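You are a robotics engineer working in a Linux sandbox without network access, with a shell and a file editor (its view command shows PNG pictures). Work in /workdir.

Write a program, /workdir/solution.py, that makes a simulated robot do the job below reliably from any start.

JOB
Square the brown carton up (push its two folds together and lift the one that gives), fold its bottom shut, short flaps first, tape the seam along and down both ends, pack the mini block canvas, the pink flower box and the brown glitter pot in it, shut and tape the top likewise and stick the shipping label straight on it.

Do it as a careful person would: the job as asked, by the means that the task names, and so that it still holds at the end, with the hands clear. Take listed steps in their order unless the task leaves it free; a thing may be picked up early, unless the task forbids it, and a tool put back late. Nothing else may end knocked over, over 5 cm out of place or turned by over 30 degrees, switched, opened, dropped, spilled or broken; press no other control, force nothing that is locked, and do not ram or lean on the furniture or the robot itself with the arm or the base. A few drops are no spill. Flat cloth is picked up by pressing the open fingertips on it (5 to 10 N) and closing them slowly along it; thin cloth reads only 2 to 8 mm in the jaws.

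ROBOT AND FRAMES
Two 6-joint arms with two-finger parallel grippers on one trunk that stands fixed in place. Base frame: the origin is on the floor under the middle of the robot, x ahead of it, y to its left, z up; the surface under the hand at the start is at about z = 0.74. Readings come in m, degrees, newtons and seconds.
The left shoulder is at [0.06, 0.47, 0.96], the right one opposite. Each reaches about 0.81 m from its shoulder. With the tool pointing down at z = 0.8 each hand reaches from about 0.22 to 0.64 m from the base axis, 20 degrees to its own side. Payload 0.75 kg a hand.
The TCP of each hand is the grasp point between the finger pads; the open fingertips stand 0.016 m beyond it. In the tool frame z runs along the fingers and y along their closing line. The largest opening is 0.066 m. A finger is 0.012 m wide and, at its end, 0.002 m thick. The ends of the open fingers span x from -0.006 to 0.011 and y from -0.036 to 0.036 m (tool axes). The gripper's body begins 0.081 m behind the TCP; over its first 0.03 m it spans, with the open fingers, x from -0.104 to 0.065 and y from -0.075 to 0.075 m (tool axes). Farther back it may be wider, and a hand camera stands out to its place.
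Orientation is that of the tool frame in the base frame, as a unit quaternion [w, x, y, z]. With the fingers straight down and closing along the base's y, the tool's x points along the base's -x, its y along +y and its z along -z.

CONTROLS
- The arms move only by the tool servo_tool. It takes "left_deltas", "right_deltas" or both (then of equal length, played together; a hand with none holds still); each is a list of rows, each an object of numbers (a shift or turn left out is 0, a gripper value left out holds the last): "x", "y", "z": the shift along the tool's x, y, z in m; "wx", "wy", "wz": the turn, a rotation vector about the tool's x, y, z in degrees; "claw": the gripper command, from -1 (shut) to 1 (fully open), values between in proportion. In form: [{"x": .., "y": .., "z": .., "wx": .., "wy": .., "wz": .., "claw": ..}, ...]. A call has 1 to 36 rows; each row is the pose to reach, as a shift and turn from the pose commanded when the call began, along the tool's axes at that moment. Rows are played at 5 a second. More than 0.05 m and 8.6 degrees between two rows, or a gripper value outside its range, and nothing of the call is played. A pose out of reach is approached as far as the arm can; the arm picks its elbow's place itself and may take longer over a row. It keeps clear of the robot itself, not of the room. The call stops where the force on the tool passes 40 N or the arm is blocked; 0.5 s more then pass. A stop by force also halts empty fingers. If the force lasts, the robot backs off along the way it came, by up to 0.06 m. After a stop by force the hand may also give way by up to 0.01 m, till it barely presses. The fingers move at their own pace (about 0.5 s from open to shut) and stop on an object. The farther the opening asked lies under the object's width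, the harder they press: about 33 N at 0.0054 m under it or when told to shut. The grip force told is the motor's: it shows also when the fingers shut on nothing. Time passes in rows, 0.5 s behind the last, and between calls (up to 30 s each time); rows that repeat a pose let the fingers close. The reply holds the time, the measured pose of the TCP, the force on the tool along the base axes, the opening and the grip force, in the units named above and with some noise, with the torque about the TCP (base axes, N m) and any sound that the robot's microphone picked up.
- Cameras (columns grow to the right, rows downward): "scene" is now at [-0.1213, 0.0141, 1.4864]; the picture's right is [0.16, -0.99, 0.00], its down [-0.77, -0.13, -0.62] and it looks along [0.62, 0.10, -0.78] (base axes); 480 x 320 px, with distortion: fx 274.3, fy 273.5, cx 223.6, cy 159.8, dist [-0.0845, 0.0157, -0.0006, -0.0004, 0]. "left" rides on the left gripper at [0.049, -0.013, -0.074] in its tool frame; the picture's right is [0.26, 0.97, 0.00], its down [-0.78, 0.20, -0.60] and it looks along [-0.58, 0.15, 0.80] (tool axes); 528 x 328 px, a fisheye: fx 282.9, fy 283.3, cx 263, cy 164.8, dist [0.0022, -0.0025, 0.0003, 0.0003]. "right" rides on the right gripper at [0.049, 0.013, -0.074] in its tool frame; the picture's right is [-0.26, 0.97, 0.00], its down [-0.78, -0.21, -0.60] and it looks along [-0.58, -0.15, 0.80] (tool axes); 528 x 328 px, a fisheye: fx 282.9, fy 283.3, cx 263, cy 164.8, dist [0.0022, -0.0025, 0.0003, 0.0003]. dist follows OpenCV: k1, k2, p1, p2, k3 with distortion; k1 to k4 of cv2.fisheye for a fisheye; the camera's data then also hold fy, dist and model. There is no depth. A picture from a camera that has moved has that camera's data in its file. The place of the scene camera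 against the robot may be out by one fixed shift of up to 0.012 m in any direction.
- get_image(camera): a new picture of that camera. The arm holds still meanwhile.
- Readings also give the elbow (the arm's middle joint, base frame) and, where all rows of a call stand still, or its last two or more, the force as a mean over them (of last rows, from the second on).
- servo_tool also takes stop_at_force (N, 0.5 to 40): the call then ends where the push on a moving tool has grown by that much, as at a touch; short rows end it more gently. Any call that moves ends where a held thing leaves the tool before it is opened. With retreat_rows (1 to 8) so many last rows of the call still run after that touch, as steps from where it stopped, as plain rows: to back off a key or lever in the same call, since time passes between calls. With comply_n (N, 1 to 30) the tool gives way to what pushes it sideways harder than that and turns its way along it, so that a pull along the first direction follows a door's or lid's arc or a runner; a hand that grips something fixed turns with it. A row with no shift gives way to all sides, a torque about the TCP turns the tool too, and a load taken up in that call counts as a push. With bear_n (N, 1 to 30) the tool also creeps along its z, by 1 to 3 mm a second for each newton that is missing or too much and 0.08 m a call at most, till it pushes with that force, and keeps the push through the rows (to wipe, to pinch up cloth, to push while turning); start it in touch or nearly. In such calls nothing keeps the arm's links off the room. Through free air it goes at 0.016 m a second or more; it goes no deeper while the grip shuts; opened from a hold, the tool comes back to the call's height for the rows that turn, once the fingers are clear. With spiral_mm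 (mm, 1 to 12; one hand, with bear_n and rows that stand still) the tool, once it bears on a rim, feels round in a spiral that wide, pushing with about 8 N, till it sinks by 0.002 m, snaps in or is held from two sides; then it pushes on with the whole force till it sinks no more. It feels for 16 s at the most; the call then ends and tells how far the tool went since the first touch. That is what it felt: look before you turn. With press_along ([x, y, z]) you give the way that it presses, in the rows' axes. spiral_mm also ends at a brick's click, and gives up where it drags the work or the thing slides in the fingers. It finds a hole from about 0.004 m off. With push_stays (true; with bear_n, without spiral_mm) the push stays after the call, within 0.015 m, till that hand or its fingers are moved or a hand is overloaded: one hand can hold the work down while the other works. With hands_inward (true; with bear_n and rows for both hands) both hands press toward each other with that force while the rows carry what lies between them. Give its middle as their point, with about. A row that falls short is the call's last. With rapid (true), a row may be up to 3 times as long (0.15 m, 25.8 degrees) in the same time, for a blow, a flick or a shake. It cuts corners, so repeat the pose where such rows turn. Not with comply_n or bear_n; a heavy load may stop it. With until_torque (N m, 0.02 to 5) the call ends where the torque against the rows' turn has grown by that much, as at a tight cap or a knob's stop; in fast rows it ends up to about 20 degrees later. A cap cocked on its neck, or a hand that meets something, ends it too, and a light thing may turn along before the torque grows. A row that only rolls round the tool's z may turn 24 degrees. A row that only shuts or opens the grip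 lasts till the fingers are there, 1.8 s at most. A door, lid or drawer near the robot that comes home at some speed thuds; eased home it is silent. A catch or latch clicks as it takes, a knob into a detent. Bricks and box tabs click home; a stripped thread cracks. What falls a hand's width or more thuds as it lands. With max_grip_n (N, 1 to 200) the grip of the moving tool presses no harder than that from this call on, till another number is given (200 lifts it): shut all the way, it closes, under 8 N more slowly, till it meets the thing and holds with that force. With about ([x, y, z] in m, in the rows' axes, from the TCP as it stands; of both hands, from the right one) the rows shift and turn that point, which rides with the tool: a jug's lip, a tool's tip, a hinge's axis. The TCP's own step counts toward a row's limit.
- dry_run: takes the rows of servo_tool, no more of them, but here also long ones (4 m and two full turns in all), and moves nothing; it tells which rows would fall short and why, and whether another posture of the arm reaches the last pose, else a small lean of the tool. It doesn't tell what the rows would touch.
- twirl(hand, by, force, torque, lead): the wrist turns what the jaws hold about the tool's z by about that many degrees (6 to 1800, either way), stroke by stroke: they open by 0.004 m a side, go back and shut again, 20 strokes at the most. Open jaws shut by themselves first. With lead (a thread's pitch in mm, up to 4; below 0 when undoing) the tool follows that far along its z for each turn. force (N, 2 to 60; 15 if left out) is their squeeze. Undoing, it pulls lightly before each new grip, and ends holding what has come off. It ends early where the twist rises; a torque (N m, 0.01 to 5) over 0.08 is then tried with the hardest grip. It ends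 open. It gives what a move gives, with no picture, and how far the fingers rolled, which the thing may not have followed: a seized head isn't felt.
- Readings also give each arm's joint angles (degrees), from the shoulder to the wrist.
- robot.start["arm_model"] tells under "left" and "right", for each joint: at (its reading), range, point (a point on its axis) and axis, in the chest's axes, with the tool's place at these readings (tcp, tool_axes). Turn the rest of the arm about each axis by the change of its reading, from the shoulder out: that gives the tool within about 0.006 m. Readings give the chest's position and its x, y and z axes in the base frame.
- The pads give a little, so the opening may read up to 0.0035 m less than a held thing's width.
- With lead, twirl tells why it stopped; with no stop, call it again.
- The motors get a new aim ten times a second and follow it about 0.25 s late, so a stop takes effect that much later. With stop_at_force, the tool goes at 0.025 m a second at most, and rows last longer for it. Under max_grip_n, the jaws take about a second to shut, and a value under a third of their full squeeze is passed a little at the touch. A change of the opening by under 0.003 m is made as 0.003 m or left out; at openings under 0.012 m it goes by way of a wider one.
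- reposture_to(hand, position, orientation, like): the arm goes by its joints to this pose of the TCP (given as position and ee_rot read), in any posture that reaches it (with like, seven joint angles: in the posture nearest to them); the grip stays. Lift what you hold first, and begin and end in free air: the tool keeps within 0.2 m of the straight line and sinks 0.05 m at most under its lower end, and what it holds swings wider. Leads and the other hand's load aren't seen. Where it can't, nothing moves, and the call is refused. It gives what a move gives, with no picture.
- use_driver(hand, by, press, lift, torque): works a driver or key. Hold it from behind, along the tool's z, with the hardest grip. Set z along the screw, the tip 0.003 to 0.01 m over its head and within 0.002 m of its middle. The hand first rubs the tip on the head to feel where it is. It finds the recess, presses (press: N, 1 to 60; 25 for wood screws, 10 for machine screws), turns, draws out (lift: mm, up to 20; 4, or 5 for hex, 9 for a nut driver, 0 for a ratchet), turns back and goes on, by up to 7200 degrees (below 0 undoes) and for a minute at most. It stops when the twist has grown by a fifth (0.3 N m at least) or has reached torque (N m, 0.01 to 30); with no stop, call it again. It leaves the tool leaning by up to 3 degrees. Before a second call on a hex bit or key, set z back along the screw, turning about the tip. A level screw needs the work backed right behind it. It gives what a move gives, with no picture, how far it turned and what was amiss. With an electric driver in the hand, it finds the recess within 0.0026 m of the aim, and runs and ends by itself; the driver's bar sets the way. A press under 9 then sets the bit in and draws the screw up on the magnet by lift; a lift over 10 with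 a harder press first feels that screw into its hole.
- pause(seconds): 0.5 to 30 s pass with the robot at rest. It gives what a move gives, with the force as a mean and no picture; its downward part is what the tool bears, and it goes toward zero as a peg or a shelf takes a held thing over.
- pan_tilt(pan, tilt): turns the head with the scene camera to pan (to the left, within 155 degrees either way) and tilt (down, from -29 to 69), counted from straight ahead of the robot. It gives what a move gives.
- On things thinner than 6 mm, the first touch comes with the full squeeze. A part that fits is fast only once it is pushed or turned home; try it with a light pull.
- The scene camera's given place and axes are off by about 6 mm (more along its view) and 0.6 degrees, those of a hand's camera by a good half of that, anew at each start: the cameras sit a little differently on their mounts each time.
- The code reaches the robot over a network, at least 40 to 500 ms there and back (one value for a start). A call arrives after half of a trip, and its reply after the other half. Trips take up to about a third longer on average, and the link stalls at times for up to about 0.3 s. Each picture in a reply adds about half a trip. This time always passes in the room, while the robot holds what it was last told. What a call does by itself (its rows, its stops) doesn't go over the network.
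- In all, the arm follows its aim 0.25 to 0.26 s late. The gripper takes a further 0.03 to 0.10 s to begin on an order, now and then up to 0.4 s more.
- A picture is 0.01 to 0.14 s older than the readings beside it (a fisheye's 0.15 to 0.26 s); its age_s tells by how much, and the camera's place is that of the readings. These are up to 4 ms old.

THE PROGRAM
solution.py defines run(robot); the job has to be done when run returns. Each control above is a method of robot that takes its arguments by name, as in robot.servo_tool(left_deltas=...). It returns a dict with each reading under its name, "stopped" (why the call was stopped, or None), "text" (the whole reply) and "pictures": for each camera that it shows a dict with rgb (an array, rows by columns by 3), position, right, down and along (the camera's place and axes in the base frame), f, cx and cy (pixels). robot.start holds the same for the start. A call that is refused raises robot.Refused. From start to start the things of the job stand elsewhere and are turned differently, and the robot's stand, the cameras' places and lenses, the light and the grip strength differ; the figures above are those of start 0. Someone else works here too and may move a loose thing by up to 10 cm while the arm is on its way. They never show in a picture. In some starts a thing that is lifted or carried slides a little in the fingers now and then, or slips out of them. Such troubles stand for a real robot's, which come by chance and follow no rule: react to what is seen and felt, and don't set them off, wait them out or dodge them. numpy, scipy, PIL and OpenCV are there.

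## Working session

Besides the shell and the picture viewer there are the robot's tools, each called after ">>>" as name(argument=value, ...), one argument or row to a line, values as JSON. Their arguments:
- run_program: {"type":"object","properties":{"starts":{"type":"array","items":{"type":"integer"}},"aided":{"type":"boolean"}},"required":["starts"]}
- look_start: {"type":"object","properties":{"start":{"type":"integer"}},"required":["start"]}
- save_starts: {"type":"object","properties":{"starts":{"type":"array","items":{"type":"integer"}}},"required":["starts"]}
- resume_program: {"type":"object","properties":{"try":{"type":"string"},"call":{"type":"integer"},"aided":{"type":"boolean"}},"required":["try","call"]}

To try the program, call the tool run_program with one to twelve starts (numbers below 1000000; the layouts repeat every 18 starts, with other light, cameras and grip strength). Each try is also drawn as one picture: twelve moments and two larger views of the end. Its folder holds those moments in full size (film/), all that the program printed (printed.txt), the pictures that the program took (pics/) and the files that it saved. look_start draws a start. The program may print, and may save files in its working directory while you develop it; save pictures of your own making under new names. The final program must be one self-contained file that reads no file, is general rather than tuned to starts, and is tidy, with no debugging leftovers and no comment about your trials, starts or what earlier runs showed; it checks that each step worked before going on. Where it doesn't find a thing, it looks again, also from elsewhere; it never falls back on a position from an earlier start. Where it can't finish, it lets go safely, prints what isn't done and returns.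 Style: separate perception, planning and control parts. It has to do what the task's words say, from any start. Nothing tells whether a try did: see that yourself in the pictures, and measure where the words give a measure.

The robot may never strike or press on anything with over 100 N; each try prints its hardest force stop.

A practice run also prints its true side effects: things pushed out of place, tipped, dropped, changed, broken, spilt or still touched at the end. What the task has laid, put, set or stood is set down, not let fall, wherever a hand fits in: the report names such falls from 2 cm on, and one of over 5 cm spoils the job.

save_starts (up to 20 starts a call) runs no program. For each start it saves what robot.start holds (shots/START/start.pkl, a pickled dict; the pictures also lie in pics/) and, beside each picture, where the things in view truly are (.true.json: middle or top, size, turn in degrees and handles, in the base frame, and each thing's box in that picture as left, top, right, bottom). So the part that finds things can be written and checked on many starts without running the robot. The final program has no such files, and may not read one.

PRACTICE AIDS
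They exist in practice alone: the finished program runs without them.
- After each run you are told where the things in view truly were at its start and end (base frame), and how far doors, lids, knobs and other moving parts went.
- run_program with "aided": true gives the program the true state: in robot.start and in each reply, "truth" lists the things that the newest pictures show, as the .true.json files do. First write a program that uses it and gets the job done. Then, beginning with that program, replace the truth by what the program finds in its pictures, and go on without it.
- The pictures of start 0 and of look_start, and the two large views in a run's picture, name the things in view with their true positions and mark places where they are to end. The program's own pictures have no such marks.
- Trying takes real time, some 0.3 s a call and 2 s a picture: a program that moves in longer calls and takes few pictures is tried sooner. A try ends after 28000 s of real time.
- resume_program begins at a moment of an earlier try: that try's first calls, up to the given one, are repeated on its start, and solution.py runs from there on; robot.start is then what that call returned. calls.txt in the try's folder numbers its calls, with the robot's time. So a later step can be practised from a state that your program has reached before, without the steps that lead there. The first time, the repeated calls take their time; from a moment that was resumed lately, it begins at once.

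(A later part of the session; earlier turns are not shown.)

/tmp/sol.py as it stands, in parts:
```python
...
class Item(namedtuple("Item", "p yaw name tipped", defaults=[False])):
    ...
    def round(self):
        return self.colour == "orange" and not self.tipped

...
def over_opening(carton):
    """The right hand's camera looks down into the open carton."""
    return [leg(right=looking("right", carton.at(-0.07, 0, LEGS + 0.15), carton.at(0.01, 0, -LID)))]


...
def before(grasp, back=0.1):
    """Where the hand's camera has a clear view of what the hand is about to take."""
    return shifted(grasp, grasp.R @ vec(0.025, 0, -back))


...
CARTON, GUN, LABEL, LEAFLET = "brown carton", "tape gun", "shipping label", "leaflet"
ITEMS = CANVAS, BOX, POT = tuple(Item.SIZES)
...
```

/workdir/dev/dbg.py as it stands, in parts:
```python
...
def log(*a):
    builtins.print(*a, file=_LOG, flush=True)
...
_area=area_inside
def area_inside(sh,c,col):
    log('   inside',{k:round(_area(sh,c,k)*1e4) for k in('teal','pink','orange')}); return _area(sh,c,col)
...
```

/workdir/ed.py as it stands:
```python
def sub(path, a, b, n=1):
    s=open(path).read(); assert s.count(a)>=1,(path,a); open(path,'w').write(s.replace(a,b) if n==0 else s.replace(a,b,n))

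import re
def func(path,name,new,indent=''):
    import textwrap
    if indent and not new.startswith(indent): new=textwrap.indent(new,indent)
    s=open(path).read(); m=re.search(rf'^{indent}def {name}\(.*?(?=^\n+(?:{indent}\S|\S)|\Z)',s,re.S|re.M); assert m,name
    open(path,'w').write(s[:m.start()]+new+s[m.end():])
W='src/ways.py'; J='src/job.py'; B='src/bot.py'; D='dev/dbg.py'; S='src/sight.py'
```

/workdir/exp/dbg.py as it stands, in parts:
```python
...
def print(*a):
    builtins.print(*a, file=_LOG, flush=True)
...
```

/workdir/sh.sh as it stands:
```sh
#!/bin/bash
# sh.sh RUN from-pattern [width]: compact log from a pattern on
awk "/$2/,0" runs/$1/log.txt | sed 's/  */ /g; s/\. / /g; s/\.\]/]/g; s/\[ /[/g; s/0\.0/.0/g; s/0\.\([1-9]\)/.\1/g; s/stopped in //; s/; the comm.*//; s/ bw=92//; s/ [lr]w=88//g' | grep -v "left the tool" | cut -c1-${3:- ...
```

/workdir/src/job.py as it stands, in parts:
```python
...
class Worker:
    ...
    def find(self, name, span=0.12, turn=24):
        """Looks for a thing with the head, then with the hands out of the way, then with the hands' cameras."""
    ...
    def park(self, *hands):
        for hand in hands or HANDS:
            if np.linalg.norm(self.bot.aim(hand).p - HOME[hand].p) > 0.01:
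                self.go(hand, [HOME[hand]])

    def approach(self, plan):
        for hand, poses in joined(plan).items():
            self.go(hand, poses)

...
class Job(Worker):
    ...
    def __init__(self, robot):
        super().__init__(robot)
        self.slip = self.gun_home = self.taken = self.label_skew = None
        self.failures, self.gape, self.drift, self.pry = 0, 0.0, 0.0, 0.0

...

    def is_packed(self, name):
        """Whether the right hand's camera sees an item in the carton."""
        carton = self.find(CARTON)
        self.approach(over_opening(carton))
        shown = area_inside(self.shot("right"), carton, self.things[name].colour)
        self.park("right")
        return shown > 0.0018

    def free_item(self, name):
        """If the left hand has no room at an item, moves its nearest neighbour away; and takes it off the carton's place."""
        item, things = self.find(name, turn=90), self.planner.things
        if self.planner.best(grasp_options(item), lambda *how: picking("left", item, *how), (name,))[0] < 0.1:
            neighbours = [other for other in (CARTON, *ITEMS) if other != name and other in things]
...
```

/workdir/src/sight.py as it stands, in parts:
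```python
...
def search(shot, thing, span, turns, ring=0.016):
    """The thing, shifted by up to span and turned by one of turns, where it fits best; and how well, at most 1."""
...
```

View /workdir/v/a.png

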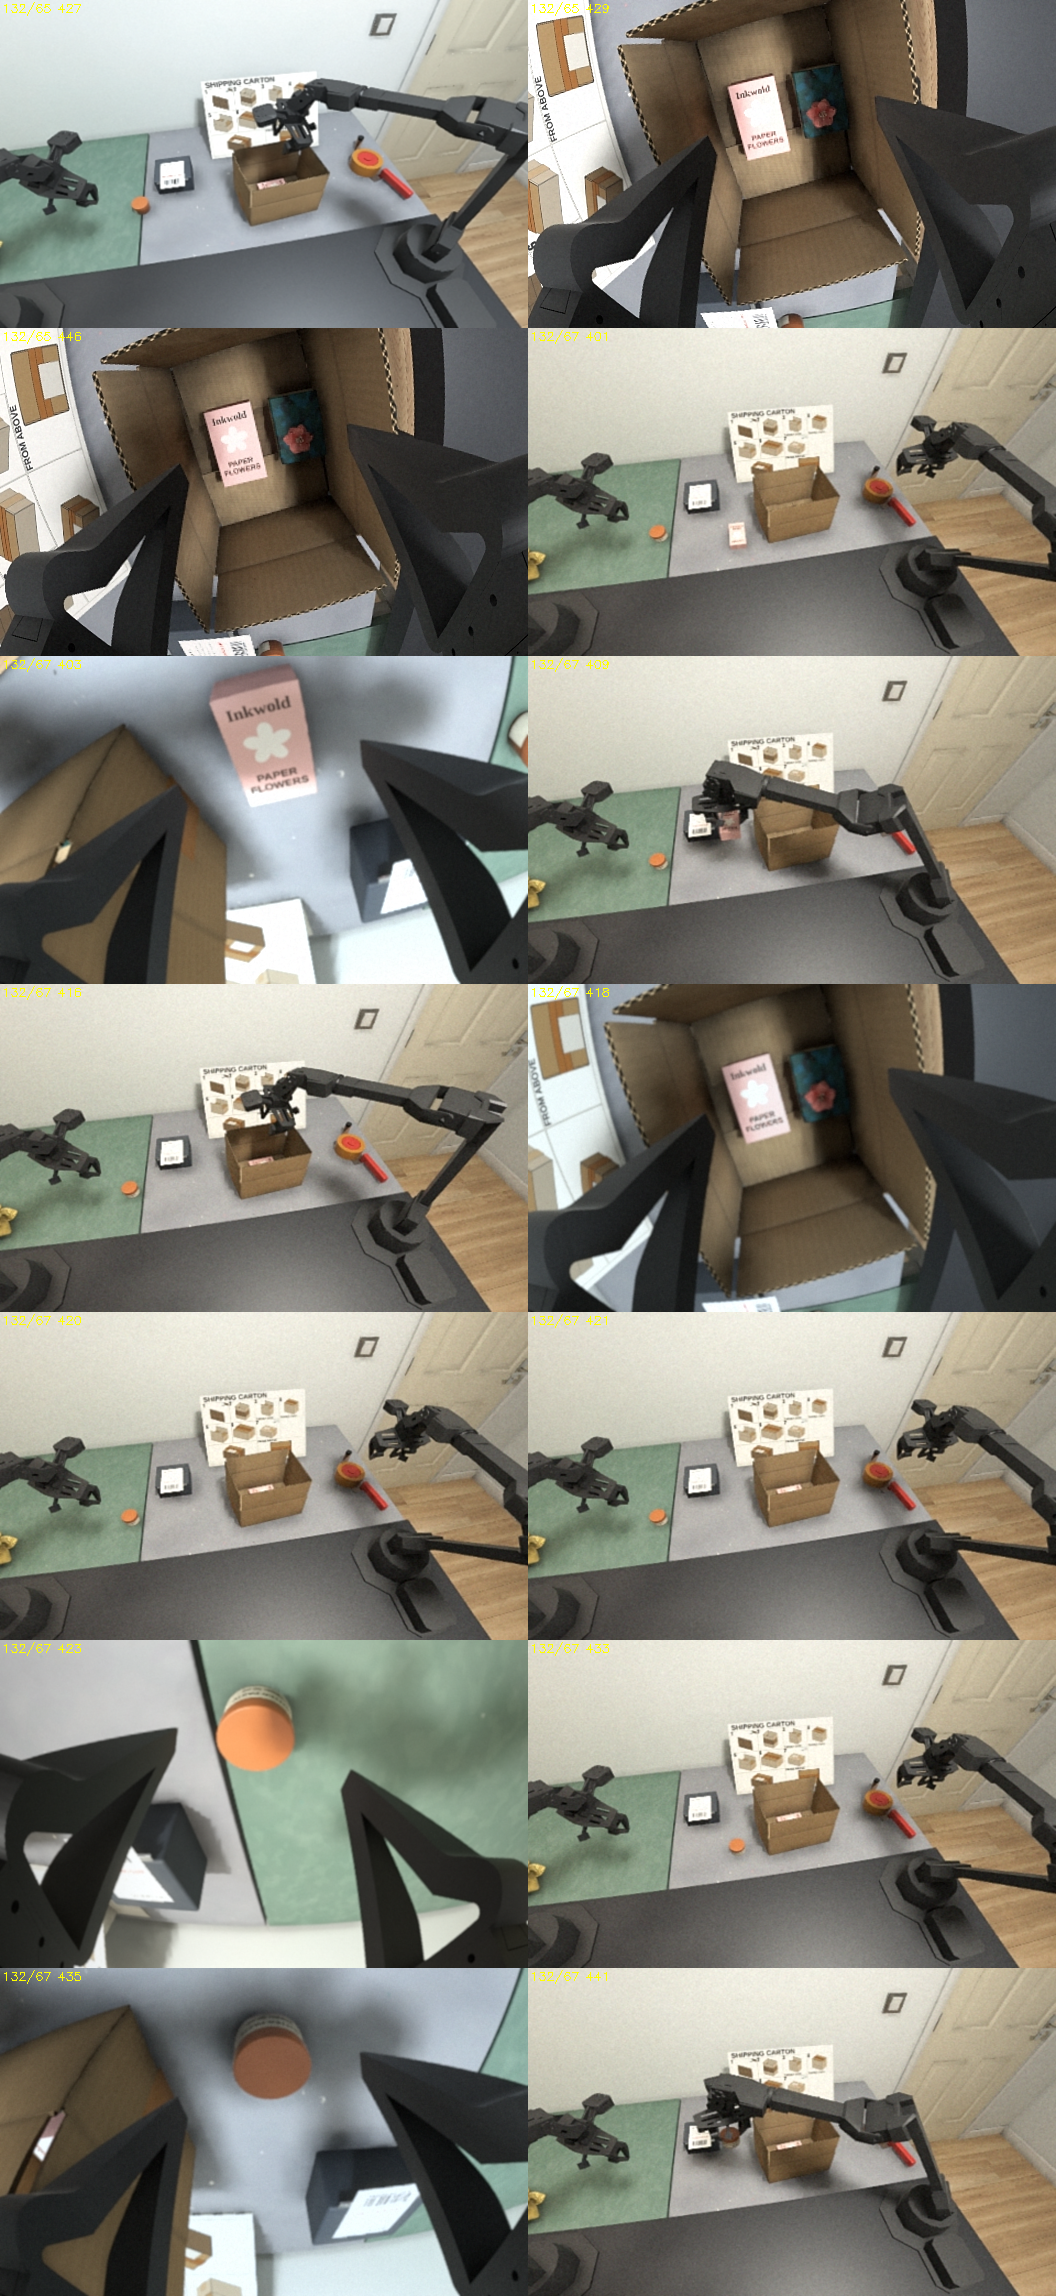

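```bash
cd /workdir && python3 - <<'E'
from ed import *
func(J,'is_packed','''    def is_packed(self, name):
        """Whether the right hand's camera sees more of an item's colour in the carton than before."""
        carton = self.find(CARTON)
        self.approach(over_opening(carton))
        shot = self.shot("right")
        self.park("right")
        shown = {item: area_inside(shot, carton, self.things[item].colour) for item in ITEMS}
        packed = shown[name] > self.shown.get(name, 0.0) + 0.0011
        if packed:
            self.shown = shown
        return packed
''')
sub(J,"self.failures, self.gape, self.drift, self.pry = 0, 0.0, 0.0, 0.0","self.failures, self.gape, self.drift, self.pry, self.shown = 0, 0.0, 0.0, 0.0, {}")
E
grep -n "def is_packed" -B2 -A14 src/job.py; grep -n "inside" dev/dbg.py | cut -c1-220; cat tl.sh; for s in 64 68 74; do grep -E "TROUBLE|taped|== tape" runs/132_start$s/log.txt | cut -c1-150; done
```

```text
641-            raise Trouble("the tape is not all on")
642-
643:    def is_packed(self, name):
644-        """Whether the right hand's camera sees an item in the carton."""
645-        carton = self.find(CARTON)
646-        self.approach(over_opening(carton))
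647-        shown = area_inside(self.shot("right"), carton, self.things[name].colour)
648-        self.park("right")
649-        return shown > 0.0018
650-
651-    def free_item(self, name):
652-        """If the left hand has no room at an item, moves its nearest neighbour away; and takes it off the carton's place."""
653-        item, things = self.find(name, turn=90), self.planner.things
654-        if self.planner.best(grasp_options(item), lambda *how: picking("left", item, *how), (name,))[0] < 0.1:
655-            neighbours = [other for other in (CARTON, *ITEMS) if other != name and other in things]
656-            nearest = min(neighbours, key=lambda other: nearness(item.blocks(), things[other]))
657-            if nearest == CARTON:
78:_area=area_inside
79:def area_inside(sh,c,col):
80:    log('   inside',{k:round(_area(sh,c,k)*1e4) for k in('teal','pink','orange')}); return _area(sh,c,col)
#!/bin/bash
# compact tape log
for r in "$@"; do echo $r; ./sh.sh $r "== tape" 200 | grep -E "^ roll |^ tape \[|TP|^== tape|TROUBLE" | awk '/^==/{print $2; next} /TROUBLE/{print buf; print; buf=""; next} /TP/{sub(/.*roller /,""); sub(/ tilt.*/,""); buf=buf $0; next} /tape \[/{c++; sub(/ tape /,""); t=t $0; if(c%3==0) {print buf; print "     " t; buf="";t=""}; next} /\[-\.15 /{next} {sub(/.*-> \[/,""); sub(/\] \[[^]]*\]/,""); buf=buf "|" $0}' | sed 's/  */ /g;s/, rip/r/g;s/rip/r/g;s/snap/S/g;s/ |/|/g'; done
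== tape t=409 n=212
== tape2 t=1043 n=537
TROUBLE n=633 t=1214 the tape is not all on
== tape t=468 n=238
== tape2 t=1163 n=582
TROUBLE n=677 t=1335 the tape is not all on
TROUBLE n=800 t=1542 the tape is not all on
TROUBLE n=914 t=1752 the tape is not all on
== tape t=358 n=195
== tape2 t=968 n=522
TROUBLE n=645 t=1169 the tape is not all onTraceback (most recent call last):
  File "<stdin>", line 2, in <module>
  File "/workdir/ed.py", line 8, in func
    s=open(path).read(); m=re.search(rf'^{indent}def {name}\(.*?(?=^\n+(?:{indent}\S|\S)|\Z)',s,re.S|re.M); assert m,name
                                                                                                                   ^
AssertionError: is_packed
```

```bash
cd /workdir && python3 - <<'E'
from ed import *
func(J,'is_packed','''    def is_packed(self, name):
        """Whether the right hand's camera sees more of an item's colour in the carton than before."""
        carton = self.find(CARTON)
        self.approach(over_opening(carton))
        shot = self.shot("right")
        self.park("right")
        shown = {item: area_inside(shot, carton, self.things[item].colour) for item in ITEMS}
        packed = shown[name] > self.shown.get(name, 0.0) + 0.0011
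        if packed:
            self.shown = shown
        return packed
''','    ')
sub(J,"self.failures, self.gape, self.drift, self.pry = 0, 0.0, 0.0, 0.0","self.failures, self.gape, self.drift, self.pry, self.shown = 0, 0.0, 0.0, 0.0, {}")
sub(D,"""    log('   inside',{k:round(_area(sh,c,k)*1e4) for k in('teal','pink','orange')}); return _area(sh,c,col)""","""    a=_area(sh,c,col); log('   inside',col,round(a*1e4)); return a""")
E
./tl.sh 132_start64 132_start68 132_start74 | cut -c1-420
```

```text
132_start64
tape
|-84 2 39|n6 d4[-77 9 36]|-126 -6 -52|-120 -3 -51 r|-114 -3 -49|-113 -3 -41|-111 -5 -28 r|-110 -5 -16 r[-123 4 -17]|-60 -4 11 rr|n-2 d3[-61 1 11]|24 -3 10 rr|n1 d4[22 4 10]|93 -3 9 rr|n1 d5[90 1 10]|143 -6 8 g0p0 r|124 -3 -16 g3p0 r[130 -2 -25]|124 -3 -15 g4p1|123 -4 -20 g8p2|124 -3 -28 g9p3|123 -4 -36 g12p4 r|124 -3 -43 g14p6|124 -3 -51 g17p7 [131 -13 -63]|n-5 d-5[131 -13 -63]|137 10 -51 g17p7|123 7 -17 g17p7 r[131 
 [66 65 66 66 62 61 63 62 64 66 66][70 67 41 36 34 34 32 32 31 0 -1 0][83 84 71 65 64 63 63 60 22 -1 -2 -1]
tape2
|-83 -2 34|n-0 d-1[-75 1 34]|-128 -4 -53|-115 -3 -54 r|-113 -2 -51|-111 -2 -42|-109 -3 -30 r|-108 -3 -17 r[-120 5 -17]|-59 0 11|n5 d5[-68 13 12]|27 -7 8 Srrr[18 1 10]|n-4 d0[18 1 10]|95 -3 5 rr|n-1 d-3[85 4 10]|144 -1 8 g3p0 r|127 2 -17 g3p0 r[130 7 -22]|126 2 -17 g3p0|126 2 -18 g1p0|126 0 -28 g1p0 r|126 0 -35 g1p0|126 0 -42 g1p0 r|126 0 -49 g1p0 [130 3 -54]|n-3 d-10[130 3 -54]|137 13 -51 g3p0|126 8 -18 g1p0 r[130 11
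 [3 12 65 63 64 62 64 63 63 66 62][67 64 46 38 36 34 32 32 31 28 27 25][78 76 53 47 44 42 41 41 36 34 33 31]

TROUBLE n=633 t=1214 the tape is not all on
|-86 -1 35|n1 d0[-79 3 35]|-128 -6 -54|-117 -4 -54 r|-114 -4 -51|-112 -4 -43|-108 -5 -30 r|-105 -6 -17 r[-121 3 -15]|-59 -3 10 rr|n-1 d1[-61 4 11]|26 -2 9 rr|n-1 d-1[24 5 10]|92 -2 7 rr|n-1 d-4[91 4 10]|142 2 8 g3p0 r|127 1 -18 g1p0 r[131 3 -18]|127 1 -18 g1p0|127 1 -18 g1p0|127 -0 -27 g1p0 r|127 -0 -35 g1p0|127 0 -40 g1p0|127 -0 -48 g1p0 r[130 3 -48]|n-4 d-12[130 3 -48]|138 13 -48 g1p0|122 10 -15 g3p0 r[132 10 -24]|
 [64 66 63 61 64 65 63 64 64 64 63][66 63 43 38 36 34 31 30 30 26 26 25][78 76 64 47 45 42 41 40 37 33 34 31]
132_start68
tape
|-83 2 37|n7 d6[-76 11 34]|-127 -10 -52|-115 -6 -52 r|-111 -3 -48|-108 -4 -39|-105 -6 -27 r|-104 -8 -15 r[-120 5 -15]|-62 -8 11 rr|n-1 d7[-70 8 12]|24 -7 10 rrr|n1 d7[17 4 10]|93 -8 7 rr|n-1 d6[85 3 9]|142 -7 8 g2p0 r|121 -6 -16 g9p0 r[130 -1 -39]|121 -6 -17 g12p3|122 -5 -21 g18p6|122 -4 -29 g21p8 r|123 -4 -38 g25p10|124 -4 -46 g29p11|124 -4 -54 g29p12 [130 -2 -69]|n-1 d1[130 -2 -69]|136 2 -52 g30p12|124 -1 -19 g30p1
 [66 65 63 63 63 62 63 62 62 62 62][73 71 41 38 36 33 32 31 31 0 0 0][83 86 91 67 68 67 68 67 29 0 -1 0]
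tape2
|-85 -0 35|n2 d2[-77 4 35]|-130 -6 -52|-114 -5 -53 r|-110 -4 -50|-105 -5 -43|-105 -5 -30 r|-105 -4 -15 r[-121 10 -14]|-59 -2 11|n4 d7[-68 14 12]|29 -8 8 S[22 9 10]|n-3 d5[22 8 10]|95 -6 6|n-1 d2[88 10 9]|144 -4 8 g3p0|130 -5 -19 g3p0 r[131 7 -27]|130 -5 -19 g3p0|130 -5 -20 g3p0|130 -5 -29 g3p0|129 -5 -34 g3p0|130 -5 -43 g3p0 r|129 -5 -50 g3p0 [129 6 -59]|n-2 d-4[129 6 -59]|137 7 -50 g3p0|129 1 -25 g3p0 r[131 12 -35]|
 [-1 -1 0 0 -1 0 0 -1 -2 -2 -11][25 25 38 36 33 32 30 30 28 26 25 23][86 82 78 49 47 43 40 38 38 32 32 29]

TROUBLE n=677 t=1335 the tape is not all on
|-86 -0 36|n2 d2[-75 5 36]|-130 -6 -51|-113 -5 -53 r|-109 -3 -49|-105 -4 -42|-105 -6 -29|-105 -6 -17 [-119 13 -16]|-59 -3 11|n-2 d1[-69 21 13]|27 -2 8 S[15 20 12]|n-2 d-1[15 20 12]|94 -1 5|n0 d-1[85 21 10]|117 8 19 g9p0|104 8 3 g9p0 [97 5 6]|104 6 -4 g3p6|106 6 -11 g0p12|108 6 -20 g0p18|105 6 -25 g0p18|104 7 -28 g2p18|102 7 -31 g2p18 [78 6 8]|n3 d-2[78 6 8]|135 6 -26 g2p18|107 7 -21 g2p18 [83 6 10]|107 7 -21 g0p18|10
 [-2 0 -1 -1 -1 -1 -1 0 -2 2 -14][23 23 56 53 51 47 45 44 39 33 32 31][85 79 77 52 49 45 43 41 38 38 37 38]

TROUBLE n=800 t=1542 the tape is not all on
|-86 -2 34|n-1 d-1[-78 -1 34]|-132 -2 -53|-115 -0 -53 r|-110 -2 -52|-108 -1 -43|-107 -2 -30 r|-107 -3 -18 r[-121 10 -16]|-59 0 10|n6 d6[-65 15 12]|26 -6 9 Srr[21 9 11]|n-1 d5[21 9 11]|93 -6 7 rr|n0 d3[86 11 10]|142 -5 8 g3p0 r|125 -4 -15 g5p0 r[130 11 -22]|125 -4 -17 g5p0|126 -4 -21 g5p1 r|125 -6 -26 g5p0|125 -6 -33 g5p1|126 -6 -42 g5p1 r|125 -6 -48 g5p1 [130 9 -54]|n-4 d-4[130 9 -54]|134 6 -51 g5p1|125 2 -18 g3p1 r[
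 [2 -2 18 64 64 62 63 62 61 62 61][64 57 37 35 34 32 31 30 29 25 26 24][89 87 79 52 48 46 44 41 39 32 31 31]

TROUBLE n=914 t=1752 the tape is not all on
|-86 -2 33|n-1 d-1[-79 1 34]|-130 -3 -53 r|-115 -2 -53|-111 -2 -51|-106 -2 -42|-102 -3 -29 r|-102 -3 -18 r[-122 8 -15]|-57 -1 10 r|n5 d5[-64 14 12]|27 -6 8 rr|n-4 d1[21 6 11]|95 -4 5 rr|n-1 d-1[89 9 9]|142 -0 8 g3p0 r|127 -0 -17 g3p0 r[130 7 -23]|127 -0 -17 g3p0|127 -1 -18 g3p0 r|126 -1 -26 g3p0|126 -1 -34 g3p0|126 -1 -41 g3p0 r|126 -1 -48 g3p0 [130 6 -55]|n-0 d-5[130 6 -55]|135 8 -49 g3p0|125 5 -17 g2p0 r[130 9 -26]
 [65 64 63 63 63 62 61 61 61 61 61][63 60 36 33 32 31 31 29 28 26 26 24][88 85 84 55 49 46 42 40 37 33 31 30]
132_start74
tape
|-84 2 38|n5 d3[-78 7 36]|-125 -6 -52|-120 -3 -51 r|-115 -1 -49|-114 -1 -39 r|-113 -3 -28|-111 -4 -15 r[-121 2 -13]|-57 -6 9 rr|n-3 d1[-56 1 11]|26 -2 9 rrr|n2 d2[27 5 11]|94 -3 7 rr|n1 d2[95 2 10]|142 -4 9 g1p0 r|125 -3 -15 g3p0 r[130 2 -19]|125 -3 -16 g3p0|125 -4 -19 g3p1|126 -3 -26 g1p1 r|125 -3 -32 g1p1|125 -3 -39 g1p1|125 -4 -46 g1p1 r[131 -1 -49]|n-0 d-2[131 -1 -49]|136 5 -45 g3p1|125 2 -18 g1p1 r[130 6 -20]|12
 [69 65 66 64 65 65 65 63 64 64 65][82 78 57 49 44 42 41 40 40 5 1 -1][81 80 62 56 56 56 55 54 34 -1 0 0]
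tape2
|-84 2 37|n4 d3[-80 3 38]|-129 -6 -53|-117 -5 -53 r|-113 -4 -50|-110 -5 -42 r|-105 -5 -29|-105 -6 -17 r[-122 9 -12]|-56 -5 9|n0 d4[-60 12 12]|29 -5 7 S[23 11 12]|n-0 d4[23 11 12]|96 -3 6|n0 d3[90 14 11]|142 -4 9 g6p0|128 -5 -17 g6p0 r[130 10 -18]|128 -5 -17 g6p0|128 -5 -18 g6p0|127 -6 -25 g6p0 r|127 -6 -33 g6p0|127 -5 -41 g6p0|127 -6 -50 g6p0 r[130 10 -50]|n-3 d-4[130 10 -50]|135 8 -50 g6p0|127 2 -16 g4p0 [132 16 -20
 [0 -13 -13 -13 -21 -30 -24 -14 -13 -15 -23][77 73 49 43 44 41 40 36 37 31 33 29][83 79 56 52 50 47 44 43 41 37 37 34]

TROUBLE n=645 t=1169 the tape is not all on
|-84 1 37|n2 d1[-77 3 36]|-129 -5 -53|-115 -3 -53 r|-113 -2 -50|-112 -3 -42 r|-107 -4 -29|-103 -2 -15 r[-121 3 -10]|-54 -4 8 rr|n-3 d-1[-55 1 12]|31 -0 7 rrr|n-1 d-2[31 5 11]|96 1 5 rr|n1 d-5[97 6 10]|143 3 9 g3p0 r|123 5 -14 g3p0 r[130 6 -17]|125 5 -18 g1p2|125 5 -19 g1p2|125 4 -27 g1p2|125 4 -32 g1p2 r|125 4 -40 g1p3|126 4 -48 g1p3 [131 7 -45]|n-1 d-10[131 7 -45]|134 13 -47 g1p3 r|125 8 -16 g1p3 r[131 10 -14]|125 8
 [65 65 65 66 65 64 68 65 63 66 65][75 69 45 44 46 40 40 40 35 32 33 29][81 80 59 53 52 47 44 44 41 37 35 34]
```

```bash
cd /workdir && grep -n "TP" dev/dbg.py | cut -c1-400; grep -n "TAPE_WAY" -A22 src/ways.py | head -60; cat > t_n.py <<'E'
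import re,sys,glob,numpy as np
rows={'tape':[],'tape2':[]}
for f in sorted(sum((glob.glob(f'runs/{r}_start*/log.txt') for r in sys.argv[1:]),[])):
    step=None; cur=[]
    def flush():
        global cur
        if step in rows and len(cur)>=5: rows[step].append((f[5:-8],cur[:6]))
        cur=[]
    for l in open(f):
        if l.startswith('== '): flush(); step=l.split()[1]
        elif 'TROUBLE' in l: flush()
        elif 'TP' in l and 'roller' in l:
            m=re.search(r'roller \[\s*(\S+)\s+(\S+)\s+(\S+?)\s*\]',l)
            v=[float(x) for x in m.groups()]
            if not cur or abs(v[0]-cur[-1][0])>8: cur.append(v)
for k,r in rows.items():
    print(k,len(r)); a=np.array([[c[1] for c in x[1][:5]] for x in r])
    print('mean',a.mean(0).round(1),'sd',a.std(0).round(1),'min',a.min(0),'max',a.max(0))
    print(' '.join(f"{x[0][:3]}/{x[0][9:]}:"+','.join(str(int(c[1])) for c in x[1][:3]) for x in r))
E
python3 t_n.py 126 127 132
```

```text
161:    log('   TP',tag,'box',np.round(c*1000),f'yaw{bearing(a):.1f} up{np.round(M[:2,2]*57)} roller',np.round(vec(r@a,r@np.cross(a,Z),r[2]-LID)*1000),f'tilt{math.degrees(math.asin(-R[2,0])):.0f} |d|{np.linalg.norm(d)*1000:.0f}',' '.join(w for w in s.split() if 'tf' in w),j.bot.listen())
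310:TAPE_WAY = {  # arguments for rolling
311-    "hover": [(-0.15, 0.06, 70), (-0.085, 0.035, 70)],
312-    "come": [(-0.16, 0.03, 74, 0, 0, 0, -3), (-0.15, -0.053, 77, 0, 0, -0.003, -6)],
313-    "touch": [(-ROLLED, -0.053, 77, force, 0, -0.003, -6) for force in (0, 6)],
314-    "insist": [(-ROLLED, -0.053, 78, 7, 0, -0.003, twist) for twist in (-7, -10)],
315-    "climb": [(-ROLLED, z, 77, 6, 1.5, n, twist)
316-              for z, n, twist in ((-0.05, -0.004, -6), (-0.042, -0.005, -6), (-0.03, -0.007, -4), (-0.018, -0.008, -2))],
317-    "mount": [(-ROLLED, -0.005, 74, 5, 3, -0.008), (-ROLLED, 0.022, 72, 0, 3, -0.005), (-0.108, 0.022, 68, 1, 0, -0.002),
318-              (-0.106, 0.012, 68, 1, -7, -0.001), (-0.062, 0.012, 68, 2, -7, -0.001)],
319-    "cross": [(0.02, 0.012, 60, 2, -7), (0.085, 0.012, 50, 2, -6)],
320-    "round": [(0.108, 0.012, 45, 2, -5), (0.112, 0.013, 45, 2, -1), (0.138, 0.01, 40, 1)],
321-    "cut": [(ROLLED, z, tilt, -7, 0, 0.005) for z, tilt in ((-0.052, 36), (-0.05, 44), (-0.048, 50), (-0.044, 56))],
322-    "leave": [(0.155, -0.04, 45, 0, 0, -0.006), (0.17, 0.04, 70, 0, 0, -0.006), (0.05, 0.1, 70), (-0.12, 0.06, 65)]}
323-
324-
325-def descent(tilt):
326-    """The way down the left end. The lower the gun's handle is, the harder the jaws can press its roller on."""
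327-    return [(0.14, -0.016, tilt + 4, 0, 0, 0.003), (ROLLED, -0.018, tilt, 0, 0, 0.003),
328-            *((ROLLED, z, tilt, -5, 0, 0.004) for z in (-0.018, -0.018, -0.021, -0.029, -0.037, -0.045, -0.052))]
329-
330-
331-def taping(carton, slip, tilt=26):
332-    """The gun's whole way. It goes down the left end twice, the second time with the jaws pried."""
333:    *coming, cut, leave = TAPE_WAY.values()
334-    ways = [(way, 0) for way in coming] + [(descent(tilt), 0), (descent(tilt), MOST_PRY), (cut, 0), (leave, 0)]
335-    return [leg(right=[rolling(carton, Gun.held(*slip, pry), *place) for place in way]) for way, pry in ways]
336-
337-
338-def sealing(carton):
339-    """What the hands have to reach while the seam is taped."""
340-    return [leg(left=[holding_shut(carton, 0), holding_corner(carton, 0)])] + taping(carton, ZERO)
341-
342-
343-def laying_down(gun, slide, droop, turn):
344-    """The gun is set down; if its nose has sunk, that touches first and the table raises it."""
345-    pose = holding_gun(Gun.held(slide, 0, turn), gun)
346-    rise = 0.2 * sin(max(0.0, droop))
347-    return [leg(right=shifted(pose, Z * (rise + 0.05))), leg(right=shifted(pose, Z * (rise + 0.015)), step=0.015),
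348-            leg(right=pose, step=0.006, hold=2)]
349-
350-
351-LABEL_BITES = 0.016, 0.011, 0.006, 0.001
352-
353-
354-def taking_label(label, skew, bite=LABEL_BITES[0]):
355-    """The left hand's fingers go above and below the free end of the label, at skew to it, and then draw it off its feeder."""
tape 28
mean [8.9 4.2 3.5 3.  1.4] sd [2.7 2.9 2.6 3.  3.1] min [ 5. -2.  0. -2. -4.] max [16. 10. 11. 12. 10.]
126/47:6,9,5 126/48:7,0,5 126/49:6,1,3 126/50:11,7,5 126/52:6,7,5 126/53:6,5,3 126/54:13,0,1 126/55:15,9,5 126/56:8,6,4 126/57:7,5,5 127/58:16,2,0 127/59:10,5,6 127/60:8,4,5 127/61:11,3,0 127/62:11,1,2 127/63:9,1,2 132/64:9,4,1 132/65:9,6,4 132/66:5,8,7 132/67:9,4,0 132/68:11,5,8 132/69:9,6,3 132/70:10,3,2 132/71:7,4,5 132/72:7,3,1 132/73:6,-2,0 132/74:7,2,1 132/78:9,10,11
tape2 31
mean [1.9 4.7 6.6 5.  6.1] sd [2.  3.6 6.  4.7 4.3] min [-2. -5. -5. -2. -0.] max [ 6. 13. 21. 20. 21.]
126/47:4,3,7 126/48:3,6,18 126/48:0,7,7 126/49:3,2,5 126/50:4,8,6 126/52:1,2,2 126/53:2,0,-5 126/54:5,-5,-2 126/55:2,2,4 126/57:0,3,4 127/59:4,4,7 127/61:2,7,10 127/62:3,5,-3 127/63:-2,2,0 132/64:1,5,13 132/64:3,3,4 132/65:6,9,10 132/66:0,3,5 132/67:2,3,7 132/68:4,10,14 132/68:5,13,21 132/68:-1,10,15 132/68:1,8,14 132/69:-1,5,5 132/70:0,5,0 132/71:0,7,8 132/72:1,0,2 132/73:0,2,4 132/74:3,9,12 132/74:3,3,1 132/78:0,6,11
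```

```bash
cd /workdir && for s in 68 74 64; do awk '/== tape2/{f=1} f' runs/132_start$s/log.txt | grep -E "TP|see .*carton|slip" | head -7 | cut -c1-170; done; sed -n 150,175p dev/dbg.py | cut -c1-260; sed -n 268,309p src/ways.py
```

```text
   see n=583 carton [ 0.385 -0.189] 112 s0.86 err[-2.  1.  2.] -0 tilt0 bBf=90 btf=52 bw=92 ftf=48 ltf=96 rBf=90 rtf=96 rw=88
   see n=584 carton [ 0.385 -0.189] 112 s0.86 err[-2.  1.  2.] -0 tilt0 bBf=90 btf=52 bw=92 ftf=48 ltf=96 rBf=90 rtf=96 rw=88
   see n=586 carton [ 0.385 -0.189] 112 s0.76 err[-2.  1.  2.] -0 tilt0 bBf=90 btf=52 bw=92 fBf=90 ftf=48 lBf=90 ltf=96 lw=88 rtf=96 rw=88
   gun slip [-4.  0.  1.] 0 true lean 2 [-6.  0. -1.]
   see n=600 carton [ 0.386 -0.191] 112 s0.66 err[-1. -1.  2.] -0 tilt0 btf=90 bw=92 fBf=90 ftf=90 lBf=90 ltf=96 lw=88 rBf=90 rw=88
   gun slip [-4.  0.  1.] 0 true lean 2 [-4. -2. -2.]
   TP  box [ 387. -190.  797.] yaw112.2 up[-0. -0.] roller [-77.   4.  35.] tilt72 |d|96 btf=90 ftf=90 ltf=96 rtf=96 
   see n=523 carton [ 0.385 -0.203] 113 s0.86 err[-4.  1.  2.] -1 tilt0 bBf=90 btf=52 bw=92 ftf=48 ltf=96 rBf=90 rtf=95 rw=88
   see n=524 carton [ 0.385 -0.203] 113 s0.86 err[-4.  1.  2.] -1 tilt0 bBf=90 btf=52 bw=92 ftf=48 ltf=96 rBf=90 rtf=95 rw=88
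   see n=526 carton [ 0.385 -0.203] 113 s0.78 err[-4.  0.  2.] -1 tilt0 bBf=90 btf=52 bw=92 fBf=90 ftf=48 lBf=90 ltf=96 lw=88 rtf=95 rw=88
   gun slip [-6. -0. -1.] 0 true lean 1 [-3.  0. -2.]
   see n=540 carton [ 0.385 -0.204] 113 s0.68 err[-5. -1.  2.] -1 tilt0 btf=90 bw=92 ftf=90 lBf=90 ltf=96 lw=88
   gun slip [-1.  0. -1.] 0 true lean 1 [-5. -2. -2.]
   TP  box [ 389. -203.  797.] yaw113.1 up[-0. -0.] roller [-80.   3.  38.] tilt71 |d|95 btf=90 ftf=90 ltf=96 rtf=95 
   see n=538 carton [ 0.383 -0.191] 112 s0.86 err[-7. -0.  2.] -1 tilt0 bBf=90 btf=52 bw=92 ftf=48 ltf=97 rBf=90 rtf=94 rw=88
   see n=539 carton [ 0.383 -0.191] 112 s0.86 err[-7. -0.  2.] -1 tilt0 bBf=90 btf=52 bw=92 ftf=48 ltf=97 rBf=90 rtf=94 rw=88
   see n=541 carton [ 0.383 -0.192] 112 s0.77 err[-7. -1.  2.] -1 tilt0 bBf=90 btf=52 bw=92 fBf=90 ftf=48 lBf=90 ltf=97 lw=88 rtf=94 rw=88
   gun slip [-3.  0.  1.] 0 true lean 1 [ 5.  0. -3.]
   see n=555 carton [ 0.384 -0.193] 112 s0.67 err[-6. -3.  2.] -1 tilt0 btf=90 bw=92 fBf=90 ftf=90 lBf=90 ltf=97 lw=88 rBf=90 rtf=94 rw=88
   gun slip [-3.  1.  0.] 0 true lean 2 [-2. -1. -6.]
   TP  box [ 391. -190.  797.] yaw113.0 up[-0. -0.] roller [-75.   1.  34.] tilt72 |d|94 btf=90 ftf=90 ltf=97 rtf=94 
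def start(robot):
    j=Dev(Rec(robot))
    if BLOB: j.restore(BLOB)
    return j
ALL=['look_round','square','turn_up:bottom','fold_short_flaps','fold_long_flaps','tape','turn_up:top']+['pack:'+n for n in ITEMS]+['fold_short_flaps','fold_long_flaps','tape','take_label','stick_label']
def tp(j,tag=''):
    j.bot.picture('scene'); T=j.bot.robot.T; c,M,s=truebox(j.bot.robot.last); g=T['red tape gun']; P=j.bot.where('right')
    G=Gun.held(*j.slip,j.pry).placed(P.p,P.R); d=np.array(g['centre'])-g['handles'][0]; d0=G.R@vec(.087,.0184,0)
    R=rot(unit(np.cross(d0,d)),math.degrees(math.acos(min(1,unit(d0)@unit(d)))))@G.R
    r=np.array(g['centre'])+R@Gun.ROLLER-c; a=M[:,0]
    j.bot.robot.note('tp',c,M,r)
    log('   TP',tag,'box',np.round(c*1000),f'yaw{bearing(a):.1f} up{np.round(M[:2,2]*57)} roller',np.round(vec(r@a,r@np.cross(a,Z),r[2]-LID)*1000),f'tilt{math.degrees(math.asin(-R[2,0])):.0f} |d|{np.linalg.norm(d)*1000:.0f}',' '.join(w for w in s.split() if 't
def sq(j,tag=''):
    j.bot.picture('scene'); T=j.bot.robot.last; w=T.get('brown carton back wall'); r=T.get('brown carton'); o=''
    for h in HANDS:
        o+=f" | {h[0]} e{np.round((j.bot.where(h).p-j.bot.aim(h).p)*1000)}"
    log('  SQ',tag,'a',w and round(180-w['now']),r and np.round(np.array(r['centre'])*1000),r and r['yaw'],o)
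def slow(j,plan,every=2,tag=''):
    for k,l in enumerate(plan):
        n=max(map(len,l.ways.values()))
        for i in range(0,n,every):
            Job.follow(j,[Leg({h:P[i:i+every] for h,P in l.ways.items()},dict(l.pace,hold=0))],despite=SPRINGING); j.bot.picture('scene'); c,M,s=truebox(j.bot.robot.last)
            log(f'  {tag}{k}.{i}',None if c is None else f'{np.round(c*1000)} y{bearing(M[:,0]):.0f} up{np.round(M[:2,2]*57)}',s,*[f"|{h[0]} e{np.round((j.bot.where(h).p-j.bot.aim(h).p)*1000)}" for h in l.ways])

    The hand's rail only just fits between them, so the hand sways to bring first its lower end in and then the other one.
    """
    tilt, bed = BEDS[item.name]
    R, across = rot(carton.along, tilt) @ tool(carton.yaw, STOWING_LEAN), np.cross(carton.along, Z)
    rest = bed + (grasp_of(item, 0, 0).p - item.p)[2] * cos(tilt) + item.size[1] / 2 * sin(abs(tilt)) - LID
    first, second = (LEGS + 0.006 - 0.075 * (cos(tilt) + end * sin(abs(tilt))) for end in (-1, 1))

    def pose(z, sway=0.0):
        return Pose(carton.at(-0.004, 0.0875 * R[:, 2] @ across + sway * np.sign(tilt) + aside, z), R)

    return [leg(right=pose(LEGS + 0.06, 0.004), hold=2),
            leg(right=[pose(LEGS + 0.025, 0.004), pose(first + 0.012, -0.007), pose(first - 0.01, -0.007),
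                       pose(second + 0.012, 0.009), pose(second - 0.01, 0.009)], step=0.007),
            leg(right=pose(rest + 0.012), step=0.01), leg(right=pose(rest), step=0.005, hold=2)]


def holding_gun(held, gun):
    """The pose of the hand that has the gun so in its fingers, for the gun to be in that place."""
    R = gun.R @ held.R.T
    return Pose(gun.p - R @ held.p, R)


def taking_gun(gun):
    grasp = holding_gun(Gun.held(), gun)._replace(gap=0.053)
    return [leg(right=before(grasp, 0.12)._replace(gap=OPEN)), leg(right=shifted(grasp, Z * 0.045), hold=1),
            leg(right=grasp, step=0.012, hold=2)]


def rolling(carton, held, s, z, tilt, along=0.0, up=0.0, n=0.0, twist=0.0):
    """The gun's roller at s along the seam, n across it and z above the lid, its handle raised by tilt, pushing along and up.

    A twist about the vertical keeps the gun's side plate off the carton's edge.
    """
    level = np.column_stack([-carton.along, Z, np.cross(Z, carton.along)])
    R = rot(Z, twist) @ level @ rot(Z, -tilt)
    pose = holding_gun(held, Gun(carton.at(s, n, LID + z) - R @ Gun.ROLLER, R))
    return pose._replace(push=carton.along * along + Z * up)


ROLLED = END + 0.012  # where the roller is when it touches an end wall
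MOST_PRY = 18
```

```bash
cd /workdir && for s in 68 74 64; do awk '/== tape2/{f=1} f' runs/132_start$s/log.txt | grep -E "TP" | head -6 | cut -c8-100; echo; done;  awk '/== tape2/{f=1} f' runs/132_start68/log.txt | grep -E "TP|roll|seam|steer" | head -16 | cut -c1-140
```

```text
box [ 387. -190.  797.] yaw112.2 up[-0. -0.] roller [-77.   4.  35.] tilt72 |d|96 btf=90 ftf=
box [ 387. -190.  797.] yaw112.4 up[-0. -0.] roller [-121.   10.  -14.] tilt72 |d|95 btf=90 f
box [ 387. -190.  797.] yaw112.4 up[-0. -0.] roller [-68.  14.  12.] tilt64 |d|95 btf=90 ftf=
box [ 387. -190.  797.] yaw112.4 up[-0. -0.] roller [22.  9. 10.] tilt59 |d|95 btf=52 ftf=90 
box [ 388. -189.  797.] yaw113.0 up[-0. -0.] roller [22.  8. 10.] tilt59 |d|95 btf=52 ftf=90 
box [ 388. -190.  797.] yaw112.8 up[-0. -0.] roller [88. 10.  9.] tilt49 |d|95 btf=52 ftf=90 

box [ 389. -203.  797.] yaw113.1 up[-0. -0.] roller [-80.   3.  38.] tilt71 |d|95 btf=90 ftf=
box [ 389. -203.  797.] yaw113.1 up[-0. -0.] roller [-122.    9.  -12.] tilt71 |d|95 btf=90 f
box [ 389. -203.  797.] yaw113.3 up[-0. -0.] roller [-60.  12.  12.] tilt66 |d|95 btf=90 ftf=
box [ 389. -203.  797.] yaw113.3 up[-0. -0.] roller [23. 11. 12.] tilt58 |d|95 btf=90 ftf=90 
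box [ 390. -203.  797.] yaw113.6 up[-0. -0.] roller [23. 11. 12.] tilt58 |d|95 btf=90 ftf=90 
box [ 390. -203.  797.] yaw113.6 up[-0. -0.] roller [90. 14. 11.] tilt49 |d|95 btf=90 ftf=90 

box [ 391. -190.  797.] yaw113.0 up[-0. -0.] roller [-75.   1.  34.] tilt72 |d|94 btf=90 ftf=
box [ 391. -190.  797.] yaw113.0 up[-0. -0.] roller [-120.    5.  -17.] tilt74 |d|95 btf=90 f
box [ 391. -190.  797.] yaw113.0 up[-0. -0.] roller [-68.  13.  12.] tilt64 |d|94 btf=90 ftf=
box [ 391. -190.  797.] yaw113.0 up[-0. -0.] roller [18.  1. 10.] tilt58 |d|95 btf=90 ftf=90 
box [ 391. -190.  797.] yaw113.4 up[-0. -0.] roller [18.  1. 10.] tilt58 |d|95 btf=90 ftf=90 
box [ 391. -190.  797.] yaw113.4 up[-0. -0.] roller [85.  4. 10.] tilt48 |d|95 btf=90 ftf=90 

   roll [-0.085  0.035 70.   ] -> [-85.  -0.  35.] [-5. -7. -6.]  
   roll steer -> [n2 d2] []
   TP  box [ 387. -190.  797.] yaw112.2 up[-0. -0.] roller [-77.   4.  35.] tilt72 |d|96 btf=90 ftf=90 ltf=96 rtf=96 
   roll [-0.15  -0.053 77.     0.     0.    -0.003 -6.   ] -> [-149.   -4.  -51.] [-1. -0. -1.]  
   roll [-0.126 -0.053 77.     0.     0.    -0.003 -6.   ] -> [-130.   -6.  -52.] [-6. -7. -5.]  
   roll [-0.126 -0.053 77.     6.     0.    -0.003 -6.   ] -> [-114.   -5.  -53.] [-4. -8. -3.]   rip
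   roll [-0.122 -0.05  77.     6.     1.5   -0.004 -6.   ] -> [-110.   -4.  -50.] [  6.  -3. -11.]  
   roll [-0.118 -0.042 77.     6.     1.5   -0.005 -6.   ] -> [-105.   -5.  -43.] [  6.  -4. -11.]  
   roll [-0.118 -0.03  77.     6.     1.5   -0.007 -4.   ] -> [-105.   -5.  -30.] [  4.  -2. -12.]   rip
   roll [-0.118 -0.018 77.     6.     1.5   -0.008 -2.   ] -> [-105.   -4.  -15.] [ 8. -0. -7.]   rip
   TP  box [ 387. -190.  797.] yaw112.4 up[-0. -0.] roller [-121.   10.  -14.] tilt72 |d|95 btf=90 ftf=90 ltf=96 rtf=96 
   roll [-0.062  0.012 68.     2.    -7.    -0.001] -> [-59.  -2.  11.] [-3. -6.  4.]  
   roll steer -> [n4 d7] []
   TP  box [ 387. -190.  797.] yaw112.4 up[-0. -0.] roller [-68.  14.  12.] tilt64 |d|95 btf=90 ftf=90 ltf=96 rtf=96 
   roll [ 0.02   0.012 60.     2.    -7.   ] -> [29. -8.  8.] [ -3. -10.   1.]   snap
   TP  box [ 387. -190.  797.] yaw112.4 up[-0. -0.] roller [22.  9. 10.] tilt59 |d|95 btf=52 ftf=90 ltf=96 rtf=96 
```

```bash
cd /workdir && python3 - <<'E'
import re,glob,numpy as np
R={'tape':[],'tape2':[]}; nor=0; tot=0
for f in sorted(sum((glob.glob(f'runs/{r}_start*/log.txt') for r in (123,126,127,132)),[])):
    step=None
    for l in open(f):
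        if l.startswith('== '): step=l.split()[1]
        elif 'roll [-0.062' in l:
            tot+=1
            if 'rip' not in l: print('no rip in mount',f[5:-8],step)
        elif 'TP' in l and 'roller' in l and step in R:
            v=[float(x) for x in re.search(r'roller \[\s*(\S+)\s+(\S+)\s+(\S+?)\s*\]',l).groups()]
            if v[0]>125 and v[2]<-10: R[step].append(v)
print(tot)
for k,v in R.items():
    v=np.array(v)
    for nm,m in (('upper',v[:,2]>-35),('lower',v[:,2]<=-35)): print(k,nm,m.sum(),np.percentile(v[m,1],[0,10,50,90,100]))
E
```

```text
no rip in mount 123_start144 tape
no rip in mount 126_start48 tape2
no rip in mount 126_start50 tape2
no rip in mount 127_start60 tape
no rip in mount 132_start64 tape2
no rip in mount 132_start68 tape2
no rip in mount 132_start68 tape2
no rip in mount 132_start68 tape2
no rip in mount 132_start74 tape2
79
tape upper 67 [-11.   -6.    1.    7.4  15. ]
tape lower 142 [-13.  -9.  -1.   4.  10.]
tape2 upper 72 [-3.  1.  7. 11. 16.]
tape2 lower 153 [-15.   -3.8   5.   10.   16. ]
```

```bash
cd /workdir && ./tl.sh 123_start144 126_start50 127_start60 | cut -c1-250 | grep -v "^$"
```

```text
123_start144
tape
TROUBLE n=302 t=538 the right hand gets no hold of the tape gun
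|-83 2 39|n5 d3[-78 9 38]|-126 -7 -52|-121 -4 -51 r|-120 -4 -49|-118 -3 -41|-118 -1 -28 r|-118 -2 -15 r[-121 6 -17]|-58 1 13 rr|n8 d8[-54 7 11]|26 -7 13 rrr|n-0 d8[29 -2 10]|91 -7 12 rr|n-0 d8[92 -2 10]|143 -10 9 g-1p0 r|132 -9 -20 g2p0 r[131 -6 -24]
TROUBLE n=399 t=703 the right hand does not get to [.32 -.5 1.02]
|-82 1 34|n-3 d-3[-79 3 35]|-127 -1 -56|-113 3 -54 r|-108 5 -50|-107 4 -44|-106 6 -31 r|-106 8 -18 r[-121 11 -18]|-59 9 10|n8 d1[-64 20 11]|27 -0 8 Srr[21 9 10]|n1 d2[20 9 11]|95 -3 6 rr|n0 d2[88 6 10]|144 -3 6 g2p0 r|126 -1 -20 g-1p0 r[130 7 -23]|12
 [70 66 64 63 64 64 64 63 62 62 64][65 60 50 37 34 32 30 33 31 -1 0 -2][81 83 66 61 59 59 58 55 42 0 0 0]
tape2
|-85 -1 34|n1 d1[-79 -2 35]|-128 -7 -53|-120 -5 -53 r|-119 -5 -52|-118 -3 -44|-117 -1 -30 r|-117 -0 -17 r[-121 3 -16]|-58 3 11 rr|n6 d3[-54 5 11]|26 -4 10 rrr|n1 d4[30 -2 10]|93 -5 9 rr|n-1 d0[95 0 9]|143 -3 8 g-1p0 r|129 -3 -16 g2p0 r[130 1 -19]|129
 [66 68 62 62 63 62 63 62 62 64 64][66 64 61 36 35 32 31 29 30 27 26 24][73 73 56 46 46 43 41 41 39 35 33 32]
126_start50
tape
|-84 2 38|n6 d5[-75 11 39]|-126 -8 -52|-119 -7 -52 r|-115 -3 -47|-113 -4 -39 r|-112 -6 -26|-111 -6 -15 r[-120 7 -13]|-60 -6 11 rr|n0 d6[-61 5 11]|25 -8 10 rr|n-1 d5[25 4 11]|92 -6 9 rr|n2 d6[89 2 10]|142 -7 11 g3p0 r|129 -8 -16 g3p0 r[130 -2 -27]|129
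 [73 67 66 65 64 64 64 64 63 63 64][77 71 48 43 39 38 35 37 34 -1 0 1][88 90 69 68 73 71 74 73 30 0 -1 -1]
tape2
|-84 -1 35|n4 d4[-74 0 37]|-131 -7 -52|-116 -4 -52 r|-112 -6 -51|-109 -7 -44|-105 -7 -30 r|-104 -7 -17 r[-120 6 -13]|-58 -5 10 Sr[-62 12 12]|n0 d5[-60 11 11]|26 -5 9 rr|n0 d5[25 10 10]|94 -6 7 rr
TROUBLE n=603 t=1195 the tape gun has slipped in the hand
|-85 -2 34|n1 d-0[-78 9 32]|-129 -4 -53|-116 -2 -53 r|-112 -1 -51|-108 -2 -43 r|-104 -3 -30|-104 -3 -17 [-122 17 -12]|-57 -1 10|n0 d1[-58 18 12]|26 -2 8 S[27 16 10]|n-0 d1[27 15 10]|93 -1 6 
TROUBLE n=664 t=1307 the tape gun has slipped in the hand
|-84 -2 32|n4 d3[-72 4 33]|-130 -10 -55|-113 -8 -56 r|-108 -8 -55|-106 -9 -46|-105 -9 -34 r|-105 -8 -20 r[-120 8 -17]|-61 -5 10 rr|n0 d5[-63 6 11]|24 -7 7 rr|n-2 d3[21 2 11]|93 -6 6 rr|n-1 d-2[91 4 10]|144 -4 6 g3p0 r|125 -2 -20 g3p0 r[131 2 -29]|126
 [66 66 66 65 65 64 65 63 61 62 66][67 64 41 37 36 34 33 34 30 27 26 26][93 94 76 57 53 51 46 43 42 37 34 34]
127_start60
tape
|-84 3 39|n27 d12[-94 -25 36]|-126 -11 -50|-117 -10 -51|-112 -9 -51|-108 -10 -51|-108 -6 -45|-107 -9 -39|-107 -12 -26|-108 -12 -14 [-122 -29 -15]|-61 -14 10 
TROUBLE n=231 t=418 the tape does not stick
|-82 2 37|n7 d7[-78 8 33]|-130 -9 -50|-121 -7 -50 r|-117 -5 -46|-116 -6 -38 r|-114 -7 -26|-112 -8 -13 r[-120 4 -14]|-62 -6 14 rr|n-0 d8[-59 5 11]|23 -6 13 rr|n2 d10[24 3 11]|91 -9 12 rr|n-1 d9[92 2 10]|144 -11 10 g3p0 r|125 -9 -11 g3p0 r[129 -3 -18]|
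 [65 65 63 64 63 63 61 62 63 61 61][82 78 56 48 52 49 49 52 52 1 1 -1][86 85 65 64 68 70 69 68 64 0 0 1]
TROUBLE n=523 t=961 a hand was stopped (row 9 (left hand): the force on the tool passed its limit at 40 N (the readings are from after the stop)
TROUBLE n=537 t=996 a hand was stopped (row 9 (left hand): the force on the tool passed its limit at 40 N (the readings are from after the stop)
TROUBLE n=566 t=1061 a hand was stopped (row 9 (left hand): the force on the tool passed its limit at 40 N (the readings are from after the stop)
TROUBLE n=579 t=1093 a hand was stopped (row 9 (left hand): the force on the tool passed its limit at 40 N (the readings are from after the stop)
```

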